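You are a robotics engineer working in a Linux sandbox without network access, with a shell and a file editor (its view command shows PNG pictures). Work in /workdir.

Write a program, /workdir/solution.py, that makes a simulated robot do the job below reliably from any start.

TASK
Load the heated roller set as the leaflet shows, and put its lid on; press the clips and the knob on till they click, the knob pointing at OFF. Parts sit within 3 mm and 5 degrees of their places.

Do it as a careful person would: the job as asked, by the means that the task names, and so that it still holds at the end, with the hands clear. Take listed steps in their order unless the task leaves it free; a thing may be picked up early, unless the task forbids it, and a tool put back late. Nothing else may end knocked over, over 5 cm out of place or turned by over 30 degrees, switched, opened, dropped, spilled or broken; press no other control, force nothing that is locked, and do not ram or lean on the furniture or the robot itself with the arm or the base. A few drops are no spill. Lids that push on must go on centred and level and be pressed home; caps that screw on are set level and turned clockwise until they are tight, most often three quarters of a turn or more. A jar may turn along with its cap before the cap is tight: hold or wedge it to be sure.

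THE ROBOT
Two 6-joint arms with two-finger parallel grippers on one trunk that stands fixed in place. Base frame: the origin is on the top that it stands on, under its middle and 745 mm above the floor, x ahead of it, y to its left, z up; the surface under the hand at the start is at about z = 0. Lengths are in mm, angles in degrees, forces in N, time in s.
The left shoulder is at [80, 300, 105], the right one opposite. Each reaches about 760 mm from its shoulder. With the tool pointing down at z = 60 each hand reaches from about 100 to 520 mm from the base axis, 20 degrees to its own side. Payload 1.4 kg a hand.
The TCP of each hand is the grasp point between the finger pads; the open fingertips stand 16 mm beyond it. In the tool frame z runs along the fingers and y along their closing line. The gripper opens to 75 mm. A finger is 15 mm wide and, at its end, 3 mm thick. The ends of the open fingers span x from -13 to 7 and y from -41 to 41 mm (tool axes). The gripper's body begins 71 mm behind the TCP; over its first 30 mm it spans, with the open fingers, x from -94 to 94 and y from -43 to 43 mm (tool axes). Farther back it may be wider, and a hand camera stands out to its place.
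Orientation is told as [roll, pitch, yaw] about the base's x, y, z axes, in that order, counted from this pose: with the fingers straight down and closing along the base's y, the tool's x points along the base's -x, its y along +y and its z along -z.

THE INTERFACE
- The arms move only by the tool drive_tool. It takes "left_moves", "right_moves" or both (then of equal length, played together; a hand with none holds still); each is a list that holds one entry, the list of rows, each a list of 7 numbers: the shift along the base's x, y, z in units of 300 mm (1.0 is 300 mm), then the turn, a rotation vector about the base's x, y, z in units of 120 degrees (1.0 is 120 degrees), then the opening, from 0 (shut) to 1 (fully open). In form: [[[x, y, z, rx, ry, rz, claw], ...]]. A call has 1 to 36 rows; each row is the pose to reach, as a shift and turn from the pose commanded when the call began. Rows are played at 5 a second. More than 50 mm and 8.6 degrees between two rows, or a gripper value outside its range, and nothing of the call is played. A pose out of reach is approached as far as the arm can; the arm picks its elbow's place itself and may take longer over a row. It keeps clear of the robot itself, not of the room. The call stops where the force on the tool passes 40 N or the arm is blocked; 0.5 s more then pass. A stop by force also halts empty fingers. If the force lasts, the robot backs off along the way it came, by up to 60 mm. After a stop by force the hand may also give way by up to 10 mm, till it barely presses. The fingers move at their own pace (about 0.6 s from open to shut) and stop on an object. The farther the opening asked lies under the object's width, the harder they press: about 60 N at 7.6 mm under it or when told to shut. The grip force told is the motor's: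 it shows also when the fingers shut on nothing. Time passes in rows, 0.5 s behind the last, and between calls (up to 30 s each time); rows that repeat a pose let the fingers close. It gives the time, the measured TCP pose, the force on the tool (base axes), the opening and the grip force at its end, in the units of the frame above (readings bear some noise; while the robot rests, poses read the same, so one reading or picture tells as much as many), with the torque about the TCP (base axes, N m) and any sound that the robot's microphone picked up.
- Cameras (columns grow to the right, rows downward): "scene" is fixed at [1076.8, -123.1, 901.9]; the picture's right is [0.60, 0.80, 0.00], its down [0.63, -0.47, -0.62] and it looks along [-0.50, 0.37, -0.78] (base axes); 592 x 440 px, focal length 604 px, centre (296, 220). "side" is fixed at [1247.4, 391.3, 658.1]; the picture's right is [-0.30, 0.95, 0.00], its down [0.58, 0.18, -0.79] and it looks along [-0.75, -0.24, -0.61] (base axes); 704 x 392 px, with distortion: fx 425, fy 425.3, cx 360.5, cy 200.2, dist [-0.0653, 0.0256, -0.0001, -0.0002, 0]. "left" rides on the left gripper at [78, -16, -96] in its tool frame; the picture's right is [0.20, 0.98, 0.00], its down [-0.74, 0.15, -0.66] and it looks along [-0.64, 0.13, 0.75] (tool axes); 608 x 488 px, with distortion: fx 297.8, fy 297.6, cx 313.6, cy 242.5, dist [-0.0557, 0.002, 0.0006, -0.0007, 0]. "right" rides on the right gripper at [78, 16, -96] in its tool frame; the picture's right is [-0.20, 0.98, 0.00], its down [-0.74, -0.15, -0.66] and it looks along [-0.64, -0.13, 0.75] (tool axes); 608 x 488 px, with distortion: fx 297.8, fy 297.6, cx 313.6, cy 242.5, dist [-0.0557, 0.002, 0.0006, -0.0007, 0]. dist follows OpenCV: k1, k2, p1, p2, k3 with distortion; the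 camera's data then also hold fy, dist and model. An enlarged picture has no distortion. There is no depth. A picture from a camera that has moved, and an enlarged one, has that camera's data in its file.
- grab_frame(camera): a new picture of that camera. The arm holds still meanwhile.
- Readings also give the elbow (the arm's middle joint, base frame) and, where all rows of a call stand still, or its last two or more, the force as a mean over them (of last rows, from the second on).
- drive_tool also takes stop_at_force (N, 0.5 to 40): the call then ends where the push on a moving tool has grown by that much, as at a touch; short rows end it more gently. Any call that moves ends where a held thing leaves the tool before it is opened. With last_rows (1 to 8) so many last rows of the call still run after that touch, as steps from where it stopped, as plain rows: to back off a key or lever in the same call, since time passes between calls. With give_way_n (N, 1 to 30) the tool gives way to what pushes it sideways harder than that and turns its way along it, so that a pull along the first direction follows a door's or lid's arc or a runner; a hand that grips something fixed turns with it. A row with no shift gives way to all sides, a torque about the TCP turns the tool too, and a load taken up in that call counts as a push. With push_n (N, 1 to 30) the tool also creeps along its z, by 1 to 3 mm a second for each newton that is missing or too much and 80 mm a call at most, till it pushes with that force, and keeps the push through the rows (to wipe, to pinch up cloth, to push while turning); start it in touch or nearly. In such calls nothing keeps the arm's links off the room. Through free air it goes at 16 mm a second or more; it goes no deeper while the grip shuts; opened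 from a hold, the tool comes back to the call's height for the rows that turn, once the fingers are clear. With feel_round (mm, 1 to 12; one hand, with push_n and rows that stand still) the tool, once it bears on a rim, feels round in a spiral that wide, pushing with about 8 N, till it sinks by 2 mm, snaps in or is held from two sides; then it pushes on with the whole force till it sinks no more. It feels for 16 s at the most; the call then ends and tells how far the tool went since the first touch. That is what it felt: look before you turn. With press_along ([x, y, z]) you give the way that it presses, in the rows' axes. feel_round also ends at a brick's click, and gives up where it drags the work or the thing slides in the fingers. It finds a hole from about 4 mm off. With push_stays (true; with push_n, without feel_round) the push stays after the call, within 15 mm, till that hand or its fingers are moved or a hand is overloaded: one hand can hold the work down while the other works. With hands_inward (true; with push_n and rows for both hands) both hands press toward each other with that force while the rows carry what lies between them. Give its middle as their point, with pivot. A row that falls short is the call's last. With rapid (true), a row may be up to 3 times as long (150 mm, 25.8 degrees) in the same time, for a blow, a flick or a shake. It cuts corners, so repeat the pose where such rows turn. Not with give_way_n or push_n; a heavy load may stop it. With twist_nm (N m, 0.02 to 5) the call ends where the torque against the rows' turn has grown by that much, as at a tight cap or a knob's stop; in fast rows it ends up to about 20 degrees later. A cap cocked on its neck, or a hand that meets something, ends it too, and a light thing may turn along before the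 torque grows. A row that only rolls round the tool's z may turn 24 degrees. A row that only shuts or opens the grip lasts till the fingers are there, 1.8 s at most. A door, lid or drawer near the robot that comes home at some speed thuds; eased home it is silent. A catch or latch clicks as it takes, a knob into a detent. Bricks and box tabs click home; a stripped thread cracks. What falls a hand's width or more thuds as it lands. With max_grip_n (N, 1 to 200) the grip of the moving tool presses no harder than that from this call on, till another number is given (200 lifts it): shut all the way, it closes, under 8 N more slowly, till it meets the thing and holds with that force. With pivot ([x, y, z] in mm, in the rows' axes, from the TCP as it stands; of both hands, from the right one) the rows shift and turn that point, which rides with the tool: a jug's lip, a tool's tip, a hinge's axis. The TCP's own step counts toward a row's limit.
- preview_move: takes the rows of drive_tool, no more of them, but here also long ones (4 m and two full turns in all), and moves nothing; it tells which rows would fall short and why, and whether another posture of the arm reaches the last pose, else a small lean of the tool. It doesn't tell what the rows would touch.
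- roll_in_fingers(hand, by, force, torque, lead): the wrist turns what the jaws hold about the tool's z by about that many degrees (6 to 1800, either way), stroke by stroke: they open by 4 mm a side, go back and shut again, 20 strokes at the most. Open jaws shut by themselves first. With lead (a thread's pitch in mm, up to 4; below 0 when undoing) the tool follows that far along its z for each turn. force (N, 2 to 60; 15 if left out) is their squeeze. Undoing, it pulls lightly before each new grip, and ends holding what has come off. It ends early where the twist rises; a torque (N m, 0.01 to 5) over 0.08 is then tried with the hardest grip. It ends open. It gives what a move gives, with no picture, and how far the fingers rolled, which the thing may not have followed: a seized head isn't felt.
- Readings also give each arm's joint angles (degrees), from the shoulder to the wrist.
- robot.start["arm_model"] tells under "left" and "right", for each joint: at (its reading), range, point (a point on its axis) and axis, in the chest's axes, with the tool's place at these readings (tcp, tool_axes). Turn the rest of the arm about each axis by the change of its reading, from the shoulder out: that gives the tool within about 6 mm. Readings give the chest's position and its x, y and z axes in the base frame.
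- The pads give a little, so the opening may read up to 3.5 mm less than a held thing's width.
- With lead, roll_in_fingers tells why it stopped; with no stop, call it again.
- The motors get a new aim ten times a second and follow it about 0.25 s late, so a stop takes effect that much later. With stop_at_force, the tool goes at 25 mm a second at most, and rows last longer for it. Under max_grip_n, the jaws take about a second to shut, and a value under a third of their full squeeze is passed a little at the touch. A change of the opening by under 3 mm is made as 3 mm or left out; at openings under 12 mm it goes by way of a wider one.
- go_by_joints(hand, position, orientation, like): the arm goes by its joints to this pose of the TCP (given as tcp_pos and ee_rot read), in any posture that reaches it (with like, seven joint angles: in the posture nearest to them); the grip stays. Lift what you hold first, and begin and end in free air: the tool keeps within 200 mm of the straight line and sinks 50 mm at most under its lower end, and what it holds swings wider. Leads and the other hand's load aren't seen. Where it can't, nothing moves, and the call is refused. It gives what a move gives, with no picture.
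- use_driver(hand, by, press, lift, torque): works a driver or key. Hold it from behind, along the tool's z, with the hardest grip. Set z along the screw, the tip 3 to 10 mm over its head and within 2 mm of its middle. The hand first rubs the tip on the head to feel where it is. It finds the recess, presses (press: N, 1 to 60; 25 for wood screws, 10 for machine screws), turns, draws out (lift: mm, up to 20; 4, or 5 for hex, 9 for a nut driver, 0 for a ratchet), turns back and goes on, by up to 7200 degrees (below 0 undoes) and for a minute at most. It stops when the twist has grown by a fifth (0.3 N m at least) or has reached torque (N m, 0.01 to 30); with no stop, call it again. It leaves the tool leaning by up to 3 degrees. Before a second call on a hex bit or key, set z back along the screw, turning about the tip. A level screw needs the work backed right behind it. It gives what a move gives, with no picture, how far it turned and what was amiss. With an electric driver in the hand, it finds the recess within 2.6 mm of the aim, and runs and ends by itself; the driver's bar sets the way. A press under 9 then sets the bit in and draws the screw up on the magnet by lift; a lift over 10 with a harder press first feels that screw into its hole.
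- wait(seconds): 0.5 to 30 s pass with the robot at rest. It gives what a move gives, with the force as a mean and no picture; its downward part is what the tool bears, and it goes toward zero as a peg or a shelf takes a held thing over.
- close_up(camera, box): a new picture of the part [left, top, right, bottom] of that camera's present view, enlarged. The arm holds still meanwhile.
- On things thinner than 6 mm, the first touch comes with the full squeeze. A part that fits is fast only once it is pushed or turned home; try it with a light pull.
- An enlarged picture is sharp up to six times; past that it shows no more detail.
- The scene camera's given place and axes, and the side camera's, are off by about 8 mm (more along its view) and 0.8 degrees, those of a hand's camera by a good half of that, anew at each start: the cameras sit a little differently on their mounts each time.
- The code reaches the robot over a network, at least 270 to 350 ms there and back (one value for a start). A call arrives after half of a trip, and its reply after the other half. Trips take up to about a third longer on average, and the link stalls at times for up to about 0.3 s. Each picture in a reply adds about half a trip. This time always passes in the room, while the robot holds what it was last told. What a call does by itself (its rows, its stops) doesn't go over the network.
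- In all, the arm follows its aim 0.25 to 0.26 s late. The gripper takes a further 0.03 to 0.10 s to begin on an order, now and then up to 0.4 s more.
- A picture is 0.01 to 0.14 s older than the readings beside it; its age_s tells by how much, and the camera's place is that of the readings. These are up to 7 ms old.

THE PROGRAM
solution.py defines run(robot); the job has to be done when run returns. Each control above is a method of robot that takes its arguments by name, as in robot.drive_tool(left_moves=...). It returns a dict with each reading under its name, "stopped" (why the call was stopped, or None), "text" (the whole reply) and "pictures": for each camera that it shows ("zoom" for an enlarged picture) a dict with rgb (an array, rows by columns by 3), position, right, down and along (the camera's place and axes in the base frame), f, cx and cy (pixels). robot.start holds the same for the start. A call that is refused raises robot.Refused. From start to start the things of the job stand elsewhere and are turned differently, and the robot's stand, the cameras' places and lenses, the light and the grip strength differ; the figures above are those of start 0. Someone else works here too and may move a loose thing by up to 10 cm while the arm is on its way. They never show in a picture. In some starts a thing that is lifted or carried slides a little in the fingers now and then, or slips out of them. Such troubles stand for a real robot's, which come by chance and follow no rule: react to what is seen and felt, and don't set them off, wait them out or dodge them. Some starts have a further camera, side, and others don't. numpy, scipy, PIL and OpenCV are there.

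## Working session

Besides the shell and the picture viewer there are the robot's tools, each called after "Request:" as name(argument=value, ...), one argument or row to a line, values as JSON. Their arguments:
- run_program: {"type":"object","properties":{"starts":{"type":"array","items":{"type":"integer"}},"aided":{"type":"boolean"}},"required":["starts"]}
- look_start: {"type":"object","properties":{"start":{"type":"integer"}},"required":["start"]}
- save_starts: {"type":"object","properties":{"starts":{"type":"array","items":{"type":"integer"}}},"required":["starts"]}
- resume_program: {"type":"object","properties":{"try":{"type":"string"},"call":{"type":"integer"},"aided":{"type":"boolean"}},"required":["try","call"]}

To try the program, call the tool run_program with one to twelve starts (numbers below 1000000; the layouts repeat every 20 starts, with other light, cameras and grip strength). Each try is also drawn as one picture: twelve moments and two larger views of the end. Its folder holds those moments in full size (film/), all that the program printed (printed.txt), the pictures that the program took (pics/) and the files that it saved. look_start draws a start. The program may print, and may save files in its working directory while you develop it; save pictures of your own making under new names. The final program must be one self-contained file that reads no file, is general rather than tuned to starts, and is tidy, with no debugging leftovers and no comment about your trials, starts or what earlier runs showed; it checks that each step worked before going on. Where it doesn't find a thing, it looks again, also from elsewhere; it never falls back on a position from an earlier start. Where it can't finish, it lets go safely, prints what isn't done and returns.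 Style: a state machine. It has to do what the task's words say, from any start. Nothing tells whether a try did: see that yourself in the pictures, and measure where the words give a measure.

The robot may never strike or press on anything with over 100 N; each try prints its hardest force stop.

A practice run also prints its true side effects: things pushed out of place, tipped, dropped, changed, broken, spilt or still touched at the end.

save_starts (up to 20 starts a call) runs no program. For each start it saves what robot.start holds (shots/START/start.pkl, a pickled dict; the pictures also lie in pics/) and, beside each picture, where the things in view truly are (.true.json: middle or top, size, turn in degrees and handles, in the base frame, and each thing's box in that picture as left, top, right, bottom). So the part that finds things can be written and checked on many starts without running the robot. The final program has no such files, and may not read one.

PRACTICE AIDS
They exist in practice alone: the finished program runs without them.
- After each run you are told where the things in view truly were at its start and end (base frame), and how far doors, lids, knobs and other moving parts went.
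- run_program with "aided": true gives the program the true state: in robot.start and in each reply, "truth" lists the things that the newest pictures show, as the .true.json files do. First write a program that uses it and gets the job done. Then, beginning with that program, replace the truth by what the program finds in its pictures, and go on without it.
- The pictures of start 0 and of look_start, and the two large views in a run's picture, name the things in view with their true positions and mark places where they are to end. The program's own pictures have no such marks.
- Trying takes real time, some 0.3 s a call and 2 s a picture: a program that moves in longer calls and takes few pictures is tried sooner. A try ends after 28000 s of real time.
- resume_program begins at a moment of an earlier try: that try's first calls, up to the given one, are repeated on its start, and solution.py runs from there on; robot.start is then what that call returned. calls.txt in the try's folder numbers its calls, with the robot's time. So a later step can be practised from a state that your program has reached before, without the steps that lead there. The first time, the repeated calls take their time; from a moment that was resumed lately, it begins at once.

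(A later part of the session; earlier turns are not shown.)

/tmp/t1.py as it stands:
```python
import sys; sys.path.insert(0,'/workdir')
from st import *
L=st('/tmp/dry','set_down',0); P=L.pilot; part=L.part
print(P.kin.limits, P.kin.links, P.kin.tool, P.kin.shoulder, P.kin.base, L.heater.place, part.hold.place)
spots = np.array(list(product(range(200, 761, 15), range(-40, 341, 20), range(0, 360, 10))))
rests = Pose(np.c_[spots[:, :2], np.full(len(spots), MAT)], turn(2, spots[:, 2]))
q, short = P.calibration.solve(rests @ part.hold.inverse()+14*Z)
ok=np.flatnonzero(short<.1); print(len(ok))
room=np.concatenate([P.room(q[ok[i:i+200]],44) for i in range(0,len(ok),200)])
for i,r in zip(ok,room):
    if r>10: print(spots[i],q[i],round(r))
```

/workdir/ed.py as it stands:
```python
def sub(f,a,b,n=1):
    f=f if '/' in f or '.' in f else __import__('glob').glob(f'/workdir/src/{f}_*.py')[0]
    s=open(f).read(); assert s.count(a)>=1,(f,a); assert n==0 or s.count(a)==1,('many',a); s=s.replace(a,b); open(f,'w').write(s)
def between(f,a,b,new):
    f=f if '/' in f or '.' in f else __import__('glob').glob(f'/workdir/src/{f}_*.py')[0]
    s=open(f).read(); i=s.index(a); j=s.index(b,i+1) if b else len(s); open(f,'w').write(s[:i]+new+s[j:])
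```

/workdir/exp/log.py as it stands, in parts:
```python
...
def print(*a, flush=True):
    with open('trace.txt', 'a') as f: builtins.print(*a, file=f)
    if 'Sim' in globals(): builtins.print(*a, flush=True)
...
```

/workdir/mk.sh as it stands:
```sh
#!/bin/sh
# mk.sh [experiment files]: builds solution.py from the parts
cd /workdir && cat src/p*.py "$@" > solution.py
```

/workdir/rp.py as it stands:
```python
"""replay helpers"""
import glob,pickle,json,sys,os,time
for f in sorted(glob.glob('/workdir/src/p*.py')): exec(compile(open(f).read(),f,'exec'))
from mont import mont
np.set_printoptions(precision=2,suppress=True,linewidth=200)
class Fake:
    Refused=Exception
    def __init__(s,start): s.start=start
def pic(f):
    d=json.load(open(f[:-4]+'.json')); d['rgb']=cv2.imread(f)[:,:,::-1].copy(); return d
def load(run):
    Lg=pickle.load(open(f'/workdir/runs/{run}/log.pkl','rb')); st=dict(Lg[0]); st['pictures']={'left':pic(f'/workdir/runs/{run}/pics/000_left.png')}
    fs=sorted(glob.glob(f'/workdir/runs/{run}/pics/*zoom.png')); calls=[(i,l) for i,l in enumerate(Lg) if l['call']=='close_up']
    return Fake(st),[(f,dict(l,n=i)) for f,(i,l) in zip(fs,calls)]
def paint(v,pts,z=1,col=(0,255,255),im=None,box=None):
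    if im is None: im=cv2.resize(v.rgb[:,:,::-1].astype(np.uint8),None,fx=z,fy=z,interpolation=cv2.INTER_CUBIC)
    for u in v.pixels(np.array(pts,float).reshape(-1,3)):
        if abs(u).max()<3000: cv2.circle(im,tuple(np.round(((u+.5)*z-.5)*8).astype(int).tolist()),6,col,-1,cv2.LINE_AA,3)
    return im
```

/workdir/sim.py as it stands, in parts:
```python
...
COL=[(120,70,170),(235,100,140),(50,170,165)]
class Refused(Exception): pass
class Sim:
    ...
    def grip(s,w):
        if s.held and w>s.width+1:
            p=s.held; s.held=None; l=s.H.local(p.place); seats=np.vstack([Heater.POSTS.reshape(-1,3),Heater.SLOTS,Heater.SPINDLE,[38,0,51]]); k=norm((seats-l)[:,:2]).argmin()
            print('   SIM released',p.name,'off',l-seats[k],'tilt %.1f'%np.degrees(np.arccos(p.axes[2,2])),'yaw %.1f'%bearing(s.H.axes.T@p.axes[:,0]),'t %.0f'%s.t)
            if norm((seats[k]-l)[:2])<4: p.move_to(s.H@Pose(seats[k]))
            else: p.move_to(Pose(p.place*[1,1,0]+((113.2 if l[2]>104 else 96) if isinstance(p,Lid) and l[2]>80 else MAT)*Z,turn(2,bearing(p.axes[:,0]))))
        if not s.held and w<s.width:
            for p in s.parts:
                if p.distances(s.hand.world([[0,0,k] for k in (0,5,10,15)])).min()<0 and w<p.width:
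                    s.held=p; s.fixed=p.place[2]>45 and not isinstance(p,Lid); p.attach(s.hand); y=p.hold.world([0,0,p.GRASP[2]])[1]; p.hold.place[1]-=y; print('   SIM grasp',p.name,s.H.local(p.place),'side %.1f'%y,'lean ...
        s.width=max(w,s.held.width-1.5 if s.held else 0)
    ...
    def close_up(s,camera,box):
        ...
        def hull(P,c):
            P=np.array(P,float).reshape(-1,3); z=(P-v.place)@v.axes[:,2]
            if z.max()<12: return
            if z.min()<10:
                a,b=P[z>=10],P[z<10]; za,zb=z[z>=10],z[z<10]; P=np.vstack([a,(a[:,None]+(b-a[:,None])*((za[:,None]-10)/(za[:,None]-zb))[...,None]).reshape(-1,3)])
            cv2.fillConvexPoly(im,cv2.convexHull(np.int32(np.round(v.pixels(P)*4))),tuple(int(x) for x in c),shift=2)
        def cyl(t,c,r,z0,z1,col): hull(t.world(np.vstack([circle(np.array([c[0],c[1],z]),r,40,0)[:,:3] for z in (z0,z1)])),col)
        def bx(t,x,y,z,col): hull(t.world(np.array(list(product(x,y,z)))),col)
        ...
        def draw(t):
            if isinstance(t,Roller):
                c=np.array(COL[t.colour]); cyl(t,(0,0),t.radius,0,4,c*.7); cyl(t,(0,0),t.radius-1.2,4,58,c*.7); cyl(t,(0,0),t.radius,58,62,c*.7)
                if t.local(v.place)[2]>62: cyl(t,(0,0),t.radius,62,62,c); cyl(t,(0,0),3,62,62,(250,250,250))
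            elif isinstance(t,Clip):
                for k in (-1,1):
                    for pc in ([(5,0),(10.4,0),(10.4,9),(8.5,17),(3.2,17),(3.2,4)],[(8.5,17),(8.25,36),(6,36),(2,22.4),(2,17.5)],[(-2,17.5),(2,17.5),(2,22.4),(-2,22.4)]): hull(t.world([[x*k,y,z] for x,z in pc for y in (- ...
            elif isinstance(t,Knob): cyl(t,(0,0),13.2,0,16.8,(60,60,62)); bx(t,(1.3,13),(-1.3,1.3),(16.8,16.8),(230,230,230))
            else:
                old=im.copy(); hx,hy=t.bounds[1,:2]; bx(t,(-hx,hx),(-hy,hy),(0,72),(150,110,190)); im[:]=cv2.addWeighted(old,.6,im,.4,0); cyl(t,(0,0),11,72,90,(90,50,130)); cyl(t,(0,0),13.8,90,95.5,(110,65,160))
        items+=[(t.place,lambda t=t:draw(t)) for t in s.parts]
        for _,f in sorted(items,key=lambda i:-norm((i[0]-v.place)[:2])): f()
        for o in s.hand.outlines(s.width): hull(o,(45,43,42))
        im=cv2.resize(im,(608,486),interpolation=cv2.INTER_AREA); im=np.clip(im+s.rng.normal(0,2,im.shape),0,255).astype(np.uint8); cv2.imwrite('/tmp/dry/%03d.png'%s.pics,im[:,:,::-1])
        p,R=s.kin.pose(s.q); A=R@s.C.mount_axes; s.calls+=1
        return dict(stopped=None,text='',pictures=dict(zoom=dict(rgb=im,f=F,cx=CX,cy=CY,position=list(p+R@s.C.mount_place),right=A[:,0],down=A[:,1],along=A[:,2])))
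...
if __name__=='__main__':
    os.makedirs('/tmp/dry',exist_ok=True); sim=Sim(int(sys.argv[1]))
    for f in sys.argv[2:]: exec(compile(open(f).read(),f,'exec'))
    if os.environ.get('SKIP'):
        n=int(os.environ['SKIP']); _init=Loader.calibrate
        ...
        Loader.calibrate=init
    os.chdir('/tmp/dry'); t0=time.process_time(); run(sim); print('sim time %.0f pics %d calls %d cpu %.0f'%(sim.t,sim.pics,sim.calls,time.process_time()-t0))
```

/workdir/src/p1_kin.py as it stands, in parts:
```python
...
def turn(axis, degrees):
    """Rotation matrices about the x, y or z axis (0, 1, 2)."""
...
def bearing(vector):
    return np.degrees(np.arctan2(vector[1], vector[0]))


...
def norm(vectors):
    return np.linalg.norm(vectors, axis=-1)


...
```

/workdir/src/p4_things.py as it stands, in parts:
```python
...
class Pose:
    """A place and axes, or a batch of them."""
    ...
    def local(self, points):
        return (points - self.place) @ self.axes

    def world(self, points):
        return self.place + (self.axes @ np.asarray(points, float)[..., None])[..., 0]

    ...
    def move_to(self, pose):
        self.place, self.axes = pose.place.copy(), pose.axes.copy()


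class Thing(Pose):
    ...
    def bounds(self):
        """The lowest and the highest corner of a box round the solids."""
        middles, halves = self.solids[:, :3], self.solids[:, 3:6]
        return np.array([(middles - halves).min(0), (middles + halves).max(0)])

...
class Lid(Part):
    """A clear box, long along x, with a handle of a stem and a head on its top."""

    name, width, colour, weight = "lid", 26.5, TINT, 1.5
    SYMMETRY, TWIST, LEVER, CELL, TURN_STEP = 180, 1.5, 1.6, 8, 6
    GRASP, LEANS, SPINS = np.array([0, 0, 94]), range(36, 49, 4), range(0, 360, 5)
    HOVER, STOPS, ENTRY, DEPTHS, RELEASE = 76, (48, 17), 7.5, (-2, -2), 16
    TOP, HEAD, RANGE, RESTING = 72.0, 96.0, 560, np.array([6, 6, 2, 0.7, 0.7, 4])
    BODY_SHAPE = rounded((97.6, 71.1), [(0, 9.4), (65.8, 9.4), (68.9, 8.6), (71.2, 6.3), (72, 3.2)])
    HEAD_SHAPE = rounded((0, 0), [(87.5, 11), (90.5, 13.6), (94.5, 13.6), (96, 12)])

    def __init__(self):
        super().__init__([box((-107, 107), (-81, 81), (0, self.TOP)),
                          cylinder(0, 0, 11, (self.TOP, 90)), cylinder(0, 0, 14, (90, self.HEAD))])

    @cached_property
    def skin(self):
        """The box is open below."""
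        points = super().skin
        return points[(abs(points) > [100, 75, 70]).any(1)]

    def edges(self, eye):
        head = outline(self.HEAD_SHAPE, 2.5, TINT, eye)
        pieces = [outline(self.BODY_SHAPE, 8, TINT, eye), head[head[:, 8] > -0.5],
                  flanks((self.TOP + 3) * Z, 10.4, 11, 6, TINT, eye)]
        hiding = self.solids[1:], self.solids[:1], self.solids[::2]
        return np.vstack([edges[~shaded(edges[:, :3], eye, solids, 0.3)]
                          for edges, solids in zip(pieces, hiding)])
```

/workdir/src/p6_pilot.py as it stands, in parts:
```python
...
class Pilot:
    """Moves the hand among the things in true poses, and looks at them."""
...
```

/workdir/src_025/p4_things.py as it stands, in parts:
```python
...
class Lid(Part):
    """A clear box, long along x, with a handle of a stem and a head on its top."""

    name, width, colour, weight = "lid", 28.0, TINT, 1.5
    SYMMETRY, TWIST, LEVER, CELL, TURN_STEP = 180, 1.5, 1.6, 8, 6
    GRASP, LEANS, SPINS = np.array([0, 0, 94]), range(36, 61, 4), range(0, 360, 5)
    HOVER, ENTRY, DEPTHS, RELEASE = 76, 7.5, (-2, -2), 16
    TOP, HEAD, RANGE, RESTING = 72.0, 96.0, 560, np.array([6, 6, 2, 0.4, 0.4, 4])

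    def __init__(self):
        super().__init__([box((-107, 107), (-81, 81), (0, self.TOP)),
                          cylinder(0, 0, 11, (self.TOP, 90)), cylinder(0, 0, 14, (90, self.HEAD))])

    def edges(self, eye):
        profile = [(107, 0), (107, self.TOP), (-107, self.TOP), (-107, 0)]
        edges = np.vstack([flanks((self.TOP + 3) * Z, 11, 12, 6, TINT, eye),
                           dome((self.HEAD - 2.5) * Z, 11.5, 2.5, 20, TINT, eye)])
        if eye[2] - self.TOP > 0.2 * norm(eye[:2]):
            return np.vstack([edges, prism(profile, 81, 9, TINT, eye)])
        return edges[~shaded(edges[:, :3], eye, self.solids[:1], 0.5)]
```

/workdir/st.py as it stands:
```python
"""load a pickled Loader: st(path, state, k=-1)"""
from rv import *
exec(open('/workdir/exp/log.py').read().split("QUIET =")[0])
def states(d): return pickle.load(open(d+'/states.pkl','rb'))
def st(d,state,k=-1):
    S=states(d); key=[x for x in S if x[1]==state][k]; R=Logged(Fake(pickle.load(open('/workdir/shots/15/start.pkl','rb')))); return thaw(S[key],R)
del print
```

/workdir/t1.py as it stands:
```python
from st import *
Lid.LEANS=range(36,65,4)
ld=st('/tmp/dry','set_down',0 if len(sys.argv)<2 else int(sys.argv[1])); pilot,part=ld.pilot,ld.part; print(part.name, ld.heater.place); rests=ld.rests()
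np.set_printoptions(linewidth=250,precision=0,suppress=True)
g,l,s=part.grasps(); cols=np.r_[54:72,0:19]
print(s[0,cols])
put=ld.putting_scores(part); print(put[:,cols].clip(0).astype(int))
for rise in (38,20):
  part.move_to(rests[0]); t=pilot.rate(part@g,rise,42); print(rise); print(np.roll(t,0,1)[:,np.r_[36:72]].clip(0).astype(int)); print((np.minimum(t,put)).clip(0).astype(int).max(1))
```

```bash
cd /workdir && ./mk.sh exp/log.py; SKIP=17 timeout 500 python3 sim.py 15 exp/log.py > /tmp/o.txt; tail -50 /tmp/o.txt | cut -c1-200;  timeout 200 python3 t1.py
```

```text
   SIM touch heater [504.5 141.4   0. ] -9.4 call 70
   SIM touch heater [504.5 141.4   0. ] -8.7 call 71
   SIM touch heater [504.5 141.4   0. ] -10.3 call 71
   SIM touch heater [504.5 141.4   0. ] -11.5 call 71
   SIM touch heater [504.5 141.4   0. ] -13.2 call 71
   SIM touch heater [504.5 141.4   0. ] -11.5 call 72
   SIM touch heater [504.5 141.4   0. ] -15.8 call 72
   SIM touch heater [504.5 141.4   0. ] -13.8 call 73
   SIM touch heater [504.5 141.4   0. ] -17.1 call 73
   SIM touch heater [504.5 141.4   0. ] -20.1 call 73
   SIM touch heater [504.5 141.4   0. ] -20.1 call 74
   SIM touch heater [504.5 141.4   0. ] -21.4 call 74
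   SIM touch heater [504.5 141.4   0. ] -18.0 call 75
   SIM touch heater [504.5 141.4   0. ] -10.3 call 76
   SIM touch heater [504.5 141.4   0. ] -8.2 call 77
   SIM touch small roller [620.5 193.4  51.2] -9.9 call 77
   SIM touch small roller [620.5 193.4  51.2] -11.8 call 77
   SIM touch small roller [620.5 193.4  51.2] -16.0 call 77
   SIM touch small roller [620.5 193.4  51.2] -19.7 call 77
   SIM touch small roller [620.5 193.4  51.2] -21.1 call 77
   SIM touch small roller [620.5 193.4  51.2] -22.4 call 77
   SIM touch heater [504.5 141.4   0. ] -9.4 call 78
   SIM touch small roller [620.5 193.4  51.2] -21.2 call 78
   SIM touch small roller [620.5 193.4  51.2] -23.6 call 78
   SIM touch small roller [620.5 193.4  51.2] -25.7 call 78
   SIM touch heater [504.5 141.4   0. ] -10.4 call 79
   SIM touch small roller [620.5 193.4  51.2] -26.4 call 79
   SIM touch heater [504.5 141.4   0. ] -17.4 call 80
   SIM touch small roller [620.5 193.4  51.2] -26.8 call 80
   SIM touch heater [504.5 141.4   0. ] -21.2 call 81
   SIM touch small roller [620.5 193.4  51.2] -26.7 call 81
   SIM touch heater [504.5 141.4   0. ] -21.1 call 82
   SIM touch small roller [620.5 193.4  51.2] -26.6 call 82
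   SIM touch heater [504.5 141.4   0. ] -21.1 call 83
   SIM touch small roller [620.5 193.4  51.2] -26.6 call 83
   SIM released lid off [ 179.5   -8.2 -136.6] tilt 0.6 yaw 90.0 t 171
   SIM touch heater [504.5 141.4   0. ] -21.1 call 84
   SIM touch small roller [620.5 193.4  51.2] -26.6 call 84
   SIM touch lid [799.9 185.2   9. ] -33.9 call 84
[85 172s] withdraw
   SIM touch heater [504.5 141.4   0. ] -21.1 call 85
   SIM touch small roller [620.5 193.4  51.2] -26.6 call 85
   SIM touch lid [799.9 185.2   9. ] -33.9 call 85
   SIM touch heater [504.5 141.4   0. ] -21.1 call 86
   SIM touch small roller [620.5 193.4  51.2] -26.6 call 86
   SIM touch lid [799.9 185.2   9. ] -32.0 call 86
   SIM touch lid [799.9 185.2   9. ] -35.4 call 86
Not done: lid
t 183.4499999999999 troubles ['there is no room to set the lid down', 'there is no room to set the lid down', 'there is no room to set the lid down', 'there is no room to set the lid down', 'there is 
sim time 183 pics 16 calls 88 cpu 17
lid [504.8 140.9   0. ]
[270 275 280 285 290 295 300 305 310 315 320 325 330 335 340 345 350 355   0   5  10  15  20  25  30  35  40  45  50  55  60  65  70  75  80  85  90]
[[ 0  0  0  0  0  0  0  0  0  0  0  0  0  0  0  0  0  0  0  0  0  0  0  0  0  0  0  0  0  0  0  0  0  0  0  0  0]
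 [ 0  0  0  0  0  0  0  0  0  0 44 46 47 48 49 49 48 47 45  0  0  0  0  0  0  0  0  0  0  0  0  0  0  0  0  0  0]
 [ 0  0  0  0  0  0  0  0 46 48 50 50 51 51 51 51 51 51 50 50 48 45  0  0  0  0  0  0  0  0  0  0  0  0  0  0  0]
 [ 0  0  0  0  0  0 44 48 49 49 50 50 51 51 51 51 51 51 50 50 50 49 48 43  0  0  0  0  0  0  0  0  0  0  0  0  0]
 [ 0  0  0  0  0 45 48 49 49 49 50 50 51 51 51 51 51 51 50 50 50 48 46 45 40  0  0  0  0  0  0  0  0  0  0  0  0]
 [ 0  0  0  0 45 48 48 49 47 45 45 45 47 51 51 51 51 51 50 50 47 42 40 38 37 34  0  0  0  0  0  0  0  0  0  0  0]
 [ 0  0  0 43 47 48 48 46 44 42 41 41 44 47 47 47 46 46 46 46 43 39 37 35 33 34  0  0  0  0  0  0  0  0  0  0  0]
 [ 0  0  0 47 47 48 48 44 41 40 39 39 41 39 38 38 37 37 38 38 39 37 34 32 31 31  0  0  0  0  0  0  0  0  0  0  0]]
38
[[ 0  0  0  0  0  0  0  0  0  0  0  0  0  0  0  0  0  0  0  0  0  0  0  0  0  0  0  0  0  0  0  0  0  0  0  0]
 [ 0  0  0  0  0  0  0  0  0  0  0  0  0  0  0  0  0  0  0  0  0  0  0  0  0  0  0  0  0  0  0  0  0  0  0  0]
 [ 0  0  0  0  0  0  0  0  0  0 45 47 48 49 50 50 49 48 46 43  0  0  0  0  0  0  0  0  0  0  0  0  0  0  0  0]
 [ 0  0  0  0  0  0  0 42 46 49 50 50 51 51 51 51 51 51 50 50 48 45  0  0  0  0  0  0  0  0  0  0  0  0  0  0]
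 [ 0  0  0  0  0  0 45 49 49 49 50 50 51 51 51 51 51 51 50 50 50 49 47 42  0  0  0  0  0  0  0  0  0  0  0  0]
 [ 0  0  0  0  0 46 48 49 49 49 50 50 51 51 51 51 51 51 50 50 49 49 49 48 43  0  0  0  0  0  0  0  0  0  0  0]
 [ 0  0  0  0 45 48 48 49 49 49 50 50 51 51 51 51 51 51 50 50 49 49 49 48 48 42  0  0  0  0  0  0  0  0  0  0]
 [ 0  0  0 43 47 48 48 49 49 49 50 50 51 51 51 51 51 51 50 50 49 49 49 48 48 47  0  0  0  0  0  0  0  0  0  0]]
[ 0  0  0  0 42 48 48 48]
20
[[ 0  0  0  0  0  0  0  0  0  0  0  0  0  0  0  0  0  0  0  0  0  0  0  0  0  0  0  0  0  0  0  0  0  0  0  0]
 [ 0  0  0  0  0  0  0  0  0  0  0 45 46 47 48 48 47 46 44  0  0  0  0  0  0  0  0  0  0  0  0  0  0  0  0  0]
 [ 0  0  0  0  0  0  0  0 45 48 50 50 51 51 51 51 51 51 50 49 47 43  0  0  0  0  0  0  0  0  0  0  0  0  0  0]
 [ 0  0  0  0  0  0 44 48 49 50 50 50 51 51 51 51 51 51 50 50 50 49 46  0  0  0  0  0  0  0  0  0  0  0  0  0]
 [ 0  0  0  0  0 45 48 49 49 49 50 50 51 51 51 51 51 51 50 50 50 49 49 48 42  0  0  0  0  0  0  0  0  0  0  0]
 [ 0  0  0  0 45 48 48 49 49 49 50 50 51 51 51 51 51 51 50 50 49 49 49 48 48 42  0  0  0  0  0  0  0  0  0  0]
 [ 0  0  0 43 47 48 48 49 49 49 50 50 51 51 51 51 51 51 50 50 49 49 49 48 48 47  0  0  0  0  0  0  0  0  0  0]
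 [ 0  0  0 47 47 48 48 49 49 49 50 50 51 51 51 51 51 51 50 50 49 49 49 48 48 47 40  0  0  0  0  0  0  0  0  0]]
[ 0  0  0  0 45 48 48 48]
```

```bash
cd /workdir && python3 - <<'EOF'
from ed import *
sub('p4','range(36, 49, 4), range(0, 360, 5)','range(36, 61, 4), range(0, 360, 5)')
EOF
./mk.sh exp/log.py; SKIP=17 timeout 500 python3 sim.py 15 exp/log.py > /tmp/o.txt; cat /tmp/o.txt | cut -c1-200
```

```text
[0 0s] find_heater
[4 7s] calibrate
  look #6 due seen 316.0 0.97 0.3 at [504.2 172.7 170.3] lean 28 heading -40
  look #8 due seen 304.0 0.97 0.8 at [527.8 155.7 134.5] lean 23 heading -56
  look #10 due seen 283.0 0.94 1.0 at [492.9 186.2 151.5] lean 46 heading -30
  look #12 due seen 242.0 0.89 0.9 at [508.6 145.2 127.6] lean 56 heading -10
  look #14 due seen 310.0 0.98 0.4 at [489.4 115.5 167. ] lean 24 heading 11
  look #16 due seen 289.0 0.98 0.6 at [508.2 125.3 127.5] lean 23 heading 25
  look #18 due seen 263.0 0.96 0.3 at [474.4 133.6 129.3] lean 13 heading -11
[18 32s] search
  look #20 due seen 79.0 1.0 0.4 at [472.1 277.7 108.9] lean 10 heading -70
  look #22 due seen 200.0 1.0 1.1 at [578.2 307.  131.6] lean 30 heading -39
  look #24 due seen 204.0 1.0 0.2 at [546.6 228.2 220.5] lean 40 heading -20
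[24 44s] choose
[24 44s] stretch
  look #26 due seen 106.0 1.0 0.2 at [635.9 219.3 181.9] lean 49 heading -20
stretch 769.2206497393321 46 (82.0, 0.0, 4.0, 4.5, 6.705505869671242)
[26 48s] move_heater
  look #28 due seen 107.0 0.99 0.4 at [510.6 141.2 136.6] lean 60 heading 0
   SIM grasp medium roller [-40.    0.   51.2] side 0.5 lean 60 heading -0
   SIM released medium roller off [0. 0. 0.] tilt 0.0 yaw 0.0 t 71
  look #41 due seen 199.0 0.98 0.3 at [455.2 145.3 182.2] lean 17 heading -23
[41 78s] choose
[41 78s] stretch
  look #43  seen 60.0 1.0 0.2 at [636.2 220.2 177.2] lean 48 heading -20
stretch 768.3614388784305 0 (82.0, 0.0, 4.0, 4.5, 7.024813208620856)
  look #45   0.0 0.0 0.0 at [782.9 188.  164.3] lean 77 heading -9
stretch 766.5283820132427 0 (82.0, 0.0, 4.0, 4.5, 3.5489737189559634)
[48 94s] grasp
   SIM grasp lid [320.5  40.6   9. ] side 0.7 lean 82 heading -9
[50 98s] carry
[50 98s] set_down
   SIM released lid off [ 8.1 -7.4 62. ] tilt 1.6 yaw 90.2 t 109
  look #58 due seen 171.0 1.0 0.6 at [423.8 154.2 273. ] lean 40 heading -19
[58 116s] choose
[58 116s] approach
  look #60  seen 39.0 1.0 0.1 at [544.3 134.9 250.2] lean 57 heading 20
  look #62 due seen 94.0 1.0 0.1 at [544.7 130.9 209.3] lean 57 heading 21
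[62 124s] grasp
   SIM grasp lid [ 46.1  -7.4 113.2] side 0.2 lean 57 heading 21
[64 128s] carry
[64 128s] align
  look #66 due seen 79.0 1.0 0.1 at [543.  140.  221.9] lean 58 heading -69
    fit lid [542.  140.2 126.5] 0.90 1.03 moved [-1.1  0.2  0.1]
    fit lid [541.8 140.5 126.5] 0.89 1.05 moved [-1.2  0.5  0. ]
  look #68 due seen 126.0 1.0 0.1 at [543.6 139.6 195.8] lean 58 heading -69
    fit lid [542.3 140.  100.4] 0.89 1.05 moved [-0.1  0.   0. ]
    fit lid [542.4 139.9 100.4] 0.89 1.05 moved [-0.  -0.1  0. ]
  look #70 due seen 143.0 1.0 0.1 at [543.6 140.  163.8] lean 57 heading -69
    fit lid [542.  140.6  68.5] 0.89 1.02 moved [-0.   0.1 -0. ]
    fit lid [542.1 140.5  68.5] 0.89 1.03 moved [ 0.  0. -0.]
[71 142s] insert
inserted [ 0.8  0.1 -1.4] -2.0
[73 146s] release
   SIM released lid off [ 4.3 -6.7 -1.8] tilt 0.1 yaw -0.1 t 148
[76 152s] check_lid
  look #78 due seen 334.0 0.94 0.2 at [479.9 199.8 218.6] lean 31 heading -55
  look #80 due seen 244.0 0.98 0.3 at [462.1 116.5 219.4] lean 31 heading 6
    fit lid [543.5 140.6  49.8] 0.15 1.57 moved [0. 0. 0.]
    fit lid [534.5 131.6  49.8] 0.32 1.68 moved [0. 0. 0.]
    fit lid [543.5 140.6  49.8] 0.28 1.78 moved [0. 0. 0.]
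    fit lid [549.5 143.6  49.8] 0.13 1.85 moved [0. 0. 0.]
    fit lid [543.5 140.6  49.8] 0.23 3.30 moved [0. 0. 0.]
lid 0.22727272727272727 [ 0.8  0.  -1.4] [   0.2   -0.1 -180. ]
check_lid: the lid is not where it was let go
[80 160s] recover
[82 163s] search
  look #84 due seen 82.0 0.99 1.5 at [342.7  57.8 139.5] lean 40 heading -20
  look #86 due seen 164.0 0.99 0.6 at [438.  294.5 138.1] lean 22 heading -35
  look #88 due seen 164.0 1.0 0.5 at [554.7 293.3 116.4] lean 42 heading -20
  look #90  seen 63.0 0.95 0.4 at [302.9 112.3 142.9] lean 12 heading -34
  look #92  seen 58.0 0.86 0.3 at [293.5 243.3 143.6] lean 12 heading -34
  look #94 due seen 133.0 0.95 0.1 at [535.9 138.3 205.9] lean 44 heading 0
  look #96  seen 56.0 1.0 0.8 at [215.7 120.7 143.2] lean 12 heading -55
  look #98   0.0 0.0 0.0 at [215.9 252.  143.1] lean 12 heading -54
  look #100 due seen 209.0 0.97 0.7 at [392.8 114.  259. ] lean 36 heading 0
search: no lid was found
[100 199s] recover
[102 203s] search
  look #104 due seen 142.0 1.0 0.6 at [406.1  78.7 130.3] lean 30 heading -55
  look #106 due seen 108.0 1.0 0.8 at [472.2 294.3 109.2] lean 20 heading -84
  look #108 due seen 228.0 0.99 0.7 at [576.  332.5 119. ] lean 40 heading -55
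  look #110 due seen 106.0 1.0 0.9 at [321.1 132.4 144.5] lean 10 heading -98
  look #112 due seen 209.0 0.95 1.0 at [309.8 263.4 143.9] lean 10 heading -98
  look #114 due seen 199.0 0.99 0.5 at [563.7 295.6 211.9] lean 42 heading -35
  look #116   0.0 0.0 0.0 at [238.4 135.3 142.7] lean 10 heading -120
  look #118   3.0 0.0 0.0 at [233.2 245.1 109.8] lean 10 heading -120
  look #120 due seen 330.0 0.94 0.2 at [425.9 238.6 259.3] lean 36 heading -50
search: no lid was found
[120 242s] recover
[122 246s] search
  look #124 due seen 150.0 0.99 0.3 at [409.4  76.  133.2] lean 28 heading -54
  look #126 due seen 76.0 0.99 0.3 at [472.9 278.4 109.6] lean 10 heading -69
  look #128 due seen 185.0 0.98 0.9 at [576.5 306.3 129.8] lean 30 heading -40
  look #130 due seen 143.0 0.99 0.4 at [311.9 120.2 144.5] lean 8 heading -68
  look #132  seen 56.0 1.0 1.9 at [307.2 236.7 145.1] lean 0 heading 83
  look #134 due seen 165.0 0.91 0.2 at [547.4 228.7 220.3] lean 40 heading -20
  look #136  seen 38.0 1.0 0.1 at [226.4 109.1 145.9] lean 0 heading -31
  look #138 due seen 75.0 0.99 0.2 at [232.8 225.9 108.8] lean 0 heading -34
  look #140 due seen 192.0 0.96 0.4 at [392.5 166.7 258.8] lean 36 heading -20
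search: no lid was found
[140 284s] recover
[142 287s] search
  look #144 due seen 148.0 0.98 0.4 at [364.6  76.2 153.1] lean 32 heading -35
  look #146 due seen 172.0 0.99 0.5 at [437.4 293.8 137.9] lean 22 heading -35
  look #148 due seen 158.0 1.0 0.3 at [555.5 293.5 116.8] lean 42 heading -20
  look #150  seen 53.0 0.92 1.0 at [304.2 111.7 143.2] lean 12 heading -34
  look #152 due seen 78.0 0.91 0.4 at [294.  243.1 143.4] lean 12 heading -34
  look #154 due seen 135.0 0.94 0.2 at [534.6 139.2 203.9] lean 44 heading 0
  look #156  seen 51.0 1.0 0.7 at [214.9 121.3 143.7] lean 12 heading -55
  look #158   1.0 0.0 0.0 at [215.6 252.2 143.4] lean 12 heading -55
  look #160 due seen 211.0 0.98 0.6 at [393.5 113.6 261.7] lean 37 heading -0
search: no lid was found
[160 323s] recover
[162 327s] search
  look #164 due seen 136.0 1.0 0.4 at [406.3  79.  130.6] lean 30 heading -55
  look #166 due seen 123.0 1.0 1.1 at [472.1 295.4 108.3] lean 20 heading -84
  look #168 due seen 216.0 0.99 0.4 at [577.6 333.4 119.4] lean 40 heading -54
  look #170 due seen 104.0 1.0 0.9 at [319.7 133.1 143. ] lean 10 heading -101
  look #172 due seen 200.0 0.95 0.5 at [310.6 263.4 143.6] lean 10 heading -99
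  look #174 due seen 200.0 1.0 0.4 at [563.1 295.6 210.6] lean 42 heading -35
  look #176   0.0 0.0 0.0 at [238.7 134.1 144.5] lean 10 heading -119
  look #178   0.0 0.0 0.0 at [232.3 245.3 108.9] lean 10 heading -121
  look #180 due seen 330.0 0.95 0.2 at [425.9 238.5 259.3] lean 36 heading -50
search: no lid was found
[180 366s] recover
[182 370s] search
  look #184 due seen 154.0 0.99 0.4 at [387.8  97.1 159.3] lean 28 heading -54
  look #186 due seen 83.0 0.99 0.3 at [471.6 277.9 109.2] lean 10 heading -71
  look #188 due seen 174.0 0.98 0.6 at [576.3 306.7 129.4] lean 30 heading -40
  look #190 due seen 137.0 0.99 0.5 at [312.6 120.9 144.3] lean 8 heading -67
  look #192  seen 48.0 1.0 0.7 at [307.5 236.5 145.9] lean 0 heading 53
  look #194 due seen 162.0 0.91 0.2 at [547.9 228.6 221.7] lean 40 heading -20
  look #196  seen 39.0 1.0 0.3 at [226.1 109.9 145.7] lean 0 heading 28
  look #198 due seen 73.0 0.99 0.1 at [230.9 227.  107.9] lean 0 heading 160
  look #200 due seen 243.0 0.97 0.4 at [442.9 153.7 253. ] lean 28 heading -20
search: no lid was found
[200 406s] recover
[202 410s] search
  look #204 due seen 100.0 0.98 0.3 at [383.2  69.9 120.8] lean 40 heading -35
  look #206 due seen 176.0 1.0 0.3 at [438.2 294.4 138. ] lean 22 heading -35
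  look #208 due seen 159.0 1.0 0.3 at [554.  293.1 116.8] lean 42 heading -20
  look #210  seen 42.0 0.9 0.3 at [302.7 112.9 141.8] lean 12 heading -34
  look #212 due seen 84.0 0.9 0.8 at [292.8 243.4 142.9] lean 12 heading -35
  look #214 due seen 137.0 0.94 0.0 at [534.6 139.  203.5] lean 44 heading 0
  look #216  seen 40.0 1.0 0.4 at [214.9 120.9 143.2] lean 12 heading -55
  look #218   3.0 0.0 0.0 at [216.1 251.8 144.1] lean 12 heading -54
  look #220 due seen 212.0 0.97 0.6 at [392.4 114.7 258.6] lean 36 heading 0
search: no lid was found
[220 447s] recover
[222 450s] search
  look #224 due seen 137.0 1.0 0.6 at [406.5  78.3 130. ] lean 30 heading -55
  look #226 due seen 129.0 0.99 0.8 at [472.1 294.3 109.6] lean 20 heading -84
  look #228 due seen 215.0 0.98 0.4 at [576.  333.3 118.3] lean 40 heading -55
  look #230 due seen 104.0 1.0 1.0 at [319.8 132.6 143.6] lean 10 heading -99
  look #232 due seen 191.0 0.95 0.7 at [309.3 263.7 143.5] lean 10 heading -100
  look #234 due seen 199.0 0.99 0.3 at [563.5 295.8 212.5] lean 42 heading -35
  look #236   0.0 0.0 0.0 at [238.8 135.3 143.9] lean 10 heading -119
  look #238   0.0 0.0 0.0 at [232.  245.7 108.5] lean 10 heading -122
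  look #240 due seen 329.0 0.94 0.1 at [425.7 239.  259. ] lean 36 heading -50
search: no lid was found
[240 489s] recover
[242 493s] search
  look #244 due seen 147.0 0.99 0.4 at [387.8  98.4 158.6] lean 28 heading -54
  look #246 due seen 87.0 1.0 0.3 at [471.5 277.6 110.5] lean 10 heading -71
  look #248 due seen 178.0 0.98 0.7 at [577.5 307.  131. ] lean 30 heading -39
  look #250 due seen 136.0 0.99 0.5 at [312.2 120.4 144.6] lean 8 heading -68
  look #252  seen 48.0 1.0 1.3 at [306.6 236.7 146.2] lean 0 heading 85
  look #254 due seen 166.0 0.91 0.1 at [547.3 228.5 220.5] lean 40 heading -20
  look #256  seen 41.0 1.0 0.1 at [226.2 110.5 145.9] lean 0 heading -60
  look #258 due seen 74.0 0.99 0.2 at [231.6 226.7 109.1] lean 0 heading -19
  look #260 due seen 245.0 0.98 0.5 at [443.1 154.1 251.4] lean 28 heading -20
search: no lid was found
[260 530s] recover
[262 533s] search
  look #264 due seen 103.0 0.97 0.3 at [383.2  69.9 119.9] lean 40 heading -35
  look #266 due seen 177.0 0.99 0.2 at [438.  294.5 138.5] lean 22 heading -34
  look #268 due seen 157.0 1.0 0.4 at [554.8 293.3 116.4] lean 42 heading -20
  look #270  seen 42.0 0.93 0.4 at [303.2 112.8 142.7] lean 12 heading -34
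  look #272 due seen 85.0 0.91 1.0 at [293.2 243.2 142.8] lean 12 heading -35
  look #274 due seen 130.0 0.95 0.0 at [535.9 139.3 208. ] lean 44 heading 0
  look #276  seen 40.0 1.0 0.4 at [214.6 121.  143.9] lean 12 heading -56
  look #278   2.0 0.0 0.0 at [215.2 252.2 143.1] lean 12 heading -56
  look #280 due seen 212.0 0.98 0.6 at [392.6 114.3 260. ] lean 36 heading 0
search: no lid was found
[280 570s] recover
[282 573s] search
  look #284 due seen 137.0 1.0 0.5 at [406.1  78.2 130.9] lean 30 heading -55
  look #286 due seen 125.0 0.99 1.2 at [469.8 295.1 107.8] lean 20 heading -85
  look #288 due seen 214.0 0.98 0.3 at [576.2 332.5 118.2] lean 40 heading -55
  look #290 due seen 104.0 1.0 1.2 at [320.7 132.6 143.2] lean 10 heading -99
  look #292 due seen 197.0 0.95 0.4 at [310.6 263.2 143.9] lean 10 heading -99
  look #294 due seen 200.0 1.0 0.4 at [562.9 296.4 211.1] lean 42 heading -35
  look #296   0.0 0.0 0.0 at [238.8 134.  144.4] lean 10 heading -119
  look #298   4.0 0.0 0.0 at [233.6 244.5 110.7] lean 10 heading -119
  look #300 due seen 328.0 0.95 0.2 at [426.4 238.7 258.5] lean 36 heading -50
search: no lid was found
[300 613s] recover
[302 616s] withdraw
Not done: lid
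t 622.6500000000004 troubles ['the lid is not where it was let go', 'no lid was found', 'no lid was found', 'no lid was found', 'no lid was found', 'no lid was found', 'no lid was found', 'no lid was 
sim time 623 pics 123 calls 305 cpu 246
```

```bash
cd /workdir && python3 - <<'EOF'
from ed import *
sub('sim.py',"hx,hy=t.bounds[1,:2]; bx(t,(-hx,hx),(-hy,hy),(0,72),(150,110,190)); im[:]=cv2.addWeighted(old,.6,im,.4,0); cyl(t,(0,0),11,72,90,(90,50,130)); cyl(t,(0,0),13.8,90,95.5,(110,65,160))",
"hull(t.world(t.BODY_SHAPE),(150,110,190)); im[:]=cv2.addWeighted(old,.6,im,.4,0); cyl(t,(0,0),10.4,72,90,(90,50,130)); hull(t.world(t.HEAD_SHAPE),(110,65,160))")
sub('sim.py',"if norm((seats[k]-l)[:2])<4: p.move_to(s.H@Pose(seats[k]))\n",
"""if isinstance(p,Lid) and l[2]<70 and norm((seats[-1]-l)[:2])<20: p.move_to(s.H@Pose([*l[:2],51.2 if abs(seats[-1]-l)[:2].max()<3.2 else 57.5],s.H.axes.T@turn(2,bearing(p.axes[:,0]))))
            elif norm((seats[k]-l)[:2])<4 and not isinstance(p,Lid): p.move_to(s.H@Pose(seats[k]))
""")
sub('sim.py',"""    if os.environ.get('SKIP'):""","""    _look2=Pilot.look
    def look2(self):
        v=_look2(self); a=[t for t in self.things if isinstance(t,Lid)]
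        if a and os.environ.get('SKIP'): print('      lid error before look (heater frame)',self.heater.local(a[0].place)-sim.H.local(sim.parts[-1].place))
        return v
    Pilot.look=look2
    if os.environ.get('SKIP'):""")
EOF
SKIP=17 timeout 500 python3 sim.py 15 exp/log.py > /tmp/o.txt; tail -n +14 /tmp/o.txt | head -90 | cut -c1-200
```

```text
[24 44s] choose
[24 44s] stretch
  look #26 due seen 105.0 1.0 0.2 at [641.3 219.1 178.5] lean 49 heading -20
      lid error before look (heater frame) [-0.9 -0.   0.4]
stretch 773.8282412384517 40 (82.0, 0.0, 1.0, 4.5, 4.227290570481713)
[26 48s] move_heater
  look #28 due seen 107.0 0.99 0.4 at [510.6 141.5 136.6] lean 60 heading 0
      lid error before look (heater frame) [-0.5 -0.1  0.3]
   SIM grasp medium roller [-40.    0.   51.2] side 0.2 lean 60 heading -0
   SIM released medium roller off [0. 0. 0.] tilt 0.0 yaw 0.0 t 69
  look #40 due seen 201.0 0.99 0.1 at [485.1 142.  152.7] lean 18 heading -23
      lid error before look (heater frame) [-0.5  0.1  0.3]
[40 76s] choose
[40 76s] stretch
  look #42  seen 58.0 1.0 0.1 at [641.4 219.  176.3] lean 49 heading -20
      lid error before look (heater frame) [-0.6 -0.   0.3]
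stretch 774.1191034063153 0 (82.0, 0.0, 1.0, 4.5, 4.085829770833655)
  look #44   0.0 0.0 0.0 at [783.8 188.2 158. ] lean 76 heading -9
      lid error before look (heater frame) [-0.3 -0.1  0.2]
stretch 773.3095997187894 0 (82.0, 0.0, 1.0, 4.5, 4.152310687113172)
[47 92s] grasp
   SIM grasp lid [316.7  39.1   9. ] side -0.3 lean 82 heading -9
[49 96s] carry
[49 96s] set_down
   SIM released lid off [ 0.7 -5.9 60.8] tilt 0.1 yaw 90.3 t 106
  look #57 due seen 172.0 0.99 0.5 at [425.8 156.  272. ] lean 39 heading -19
      lid error before look (heater frame) [-0.9  0.1  0. ]
[57 114s] choose
[57 114s] approach
  look #59  seen 34.0 1.0 0.1 at [548.2 137.  246.9] lean 61 heading 21
      lid error before look (heater frame) [-0.  0. -0.]
  look #61 due seen 86.0 1.0 0.1 at [546.5 136.9 207.4] lean 60 heading 20
      lid error before look (heater frame) [-0.2 -0.1  0.1]
[61 122s] grasp
   SIM grasp lid [ 38.7  -5.9 113.2] side -0.6 lean 60 heading 21
[63 126s] carry
[63 126s] align
  look #65  seen 65.0 1.0 0.0 at [547.5 142.2 223.2] lean 60 heading -70
      lid error before look (heater frame) [ 0.1 -0.1 -0. ]
    fit lid [549.  141.6 129.1] 1.00 1.05 moved [ 0.   0.1 -0. ]
    fit lid [549.  141.6 129.1] 1.00 1.05 moved [-0.   0.1 -0. ]
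  look #68 due seen 112.0 1.0 0.1 at [546.4 142.1 194.7] lean 60 heading -70
      lid error before look (heater frame) [ 0.  0. -0.]
    fit lid [546.8 141.8 100.5] 1.00 1.05 moved [-0.  0.  0.]
    fit lid [546.8 141.8 100.5] 1.00 1.05 moved [-0.  0.  0.]
  look #70 due seen 135.0 1.0 0.2 at [546.5 142.7 162.9] lean 60 heading -70
      lid error before look (heater frame) [-0.   0.1  0. ]
    fit lid [546.7 142.4  68.8] 1.00 1.05 moved [-0.1  0.1  0. ]
    fit lid [546.6 142.4  68.8] 1.00 1.05 moved [-0.1  0.1  0. ]
[71 142s] insert
inserted [ 1.2 -0.1 -1.3] -2.0
[73 146s] release
   SIM released lid off [ 1.2 -0.2 -1.1] tilt 0.2 yaw 0.1 t 148
[76 152s] check_lid
  look #78 due seen 314.0 0.97 0.2 at [444.  199.1 241.4] lean 30 heading -39
      lid error before look (heater frame) [-0.2  0.1 -1.3]
  look #80 due seen 244.0 0.96 0.3 at [465.7 117.6 219.3] lean 31 heading 5
      lid error before look (heater frame) [-0.1  0.2 -1.3]
lid 0.9215686274509803 [ 1.3 -0.1  0.1] [   0.     0.1 -179.9]
lid level [ 1.3 -0.1  0.1] [   0.     0.  -179.9]
[80 159s] withdraw
t 165.99999999999997 troubles ['left 0']
sim time 166 pics 24 calls 83 cpu 18
```

```bash
cd /workdir && cat > mocks.sh <<'EOF'
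#!/bin/sh
# mocks.sh starts... : runs the mock, two at a time; output in /tmp/m_N.txt
for s in "$@"; do echo $s; done | xargs -P 2 -I{} sh -c 'OMP_NUM_THREADS=1 OPENBLAS_NUM_THREADS=1 DRY=/tmp/dry{} timeout 500 python3 sim.py {} exp/log.py $PATCH > /tmp/m_{}.txt 2>&1'
for s in "$@"; do echo "== $s set_downs $(grep -c '] set_down' /tmp/m_$s.txt) touches $(grep -c 'SIM touch' /tmp/m_$s.txt) $(grep '^stretch' /tmp/m_$s.txt | cut -c8-13,25- | tr '\n' ' ' | sed 's/\(\.[0-9]\)[0-9]*/\1/g')"; tail -2 /tmp/m_$s.txt | cut -c1-250; done
EOF
chmod +x mocks.sh; sed -i "s#'/tmp/dry/%03d.png'%s.pics#DRY+'/%03d.png'%s.pics#; s#os.makedirs('/tmp/dry'#os.makedirs(DRY#; s#os.chdir('/tmp/dry')#os.chdir(DRY)#; s#^class Refused#DRY=os.environ.get('DRY','/tmp/dry')\nclass Refused#" sim.py; time ./mocks.sh 0 1 2 3 4 5 6 7 8 9
```

```text
== 0 set_downs 1 touches 5  777.6 40 (84.0, -8.0, 1.0, 2.5, 3.3)  777.5 0 (84.0, -8.0, 1.0, 2.5, 3.2)  776.8 0 (84.0, -8.0, 1.0, 2.5, 3.1) 
t 799.1000000000007 troubles ['left 0']
sim time 799 pics 132 calls 441 cpu 42
== 1 set_downs 1 touches 3  777.2 40 (84.0, -8.0, 1.0, 2.5, 3.4)  777.2 0 (84.0, -8.0, 1.0, 2.5, 3.4)  777.0 0 (84.0, -8.0, 1.0, 2.5, 3.1) 
t 784.8000000000006 troubles ['left 0']
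sim time 785 pics 131 calls 432 cpu 40
== 2 set_downs 1 touches 0  775.7 34 (84.0, -8.0, 4.0, 2.5, 3.0)  775.4 0 (82.0, 0.0, 1.0, 4.5, 2.7)  774.6 0 (84.0, -8.0, 4.0, 2.5, 2.8) 
t 799.4500000000006 troubles ['left 0']
sim time 799 pics 134 calls 442 cpu 43
== 3 set_downs 1 touches 1  773.6 40 (82.0, 0.0, 1.0, 4.5, 4.3)  773.8 0 (82.0, 0.0, 1.0, 4.5, 4.1)  773.1 0 (82.0, 0.0, 2.5, 4.5, 3.7) 
t 776.2000000000006 troubles ['left 0']
sim time 776 pics 131 calls 428 cpu 42
== 4 set_downs 0 touches 4 
t 1104.1999999999982 troubles ['the knob is not on its seat', 'no knob was found', 'no knob was found', 'no knob was found', 'no knob was found', 'no knob was found', 'no knob was found', 'no knob was found', 'no knob was found', 'no knob was found',
sim time 1104 pics 221 calls 606 cpu 81
== 5 set_downs 1 touches 0  771.8 40 (82.0, 0.0, 2.5, 4.5, 3.8)  771.7 0 (82.0, 0.0, 2.5, 4.5, 3.9)  770.8 0 (82.0, 0.0, 4.0, 4.5, 3.4) 
t 791.1000000000009 troubles ['left 0']
sim time 791 pics 132 calls 437 cpu 44
== 6 set_downs 1 touches 0  776.1 40 (82.0, 0.0, -0.5, 4.5, 4.4)  775.9 0 (82.0, 0.0, -0.5, 4.5, 4.3)  775.1 0 (82.0, 0.0, 1.0, 4.5, 4.0) 
t 784.1500000000008 troubles ['left 0']
sim time 784 pics 131 calls 435 cpu 43
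== 7 set_downs 0 touches 4  780.0 40 (84.0, -8.0, -2.0, 2.5, 3.6)  779.8 0 (84.0, -8.0, -2.0, 2.5, 3.6) : therar way  780.0 0 (84.0, -8.0, -2.0, 2.5, 3.6) : therar way  779.7 0 (84.0, -8.0, -2.0, 2.5, 3.7) : therar way  779.9 0 (84.0, -8.0, -2.0, 2.5, 3.6) : therar way  779.7 0 (84.0, -8.0, -2.0, 2.5, 3.7) : therar way  779.9 0 (84.0, -8.0, -2.0, 2.5, 3.7) : therar way  780.0 0 (84.0, -8.0, -2.0, 2.5, 3.6) : therar way  779.8 0 (84.0, -8.0, -2.0, 2.5, 3.7) : therar way  779.8 0 (84.0, -8.0, -2.0, 2.5, 3.6) : therar way  779.8 0 (84.0, -8.0, -2.0, 2.5, 3.6) : therar way  779.8 0 (84.0, -8.0, -2.0, 2.5, 3.6) : therar way  779.8 0 (84.0, -8.0, -2.0, 2.5, 3.7) : therar way 
t 833.5999999999999 troubles ['there is no clear way', 'there is no clear way', 'there is no clear way', 'there is no clear way', 'there is no clear way', 'there is no clear way', 'there is no clear way', 'there is no clear way', 'there is no clear w
sim time 834 pics 145 calls 470 cpu 50
== 8 set_downs 1 touches 5  774.0 40 (82.0, 0.0, -0.5, 4.5, 4.3)  773.9 0 (84.0, -8.0, 4.0, 2.5, 3.1)  773.2 0 (82.0, 0.0, 1.0, 4.5, 3.9) 
t 806.6500000000008 troubles ['left 0']
sim time 807 pics 131 calls 445 cpu 40
== 9 set_downs 1 touches 2  771.8 40 (82.0, 0.0, 1.0, 4.5, 4.0)  771.9 0 (82.0, 0.0, 1.0, 4.5, 4.0)  771.0 0 (82.0, 0.0, 2.5, 4.5, 3.7) 
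t 789.6000000000006 troubles ['left 0']
sim time 790 pics 132 calls 435 cpu 42
real	4m17.533s
user	7m49.928s
sys	0m1.525s
```

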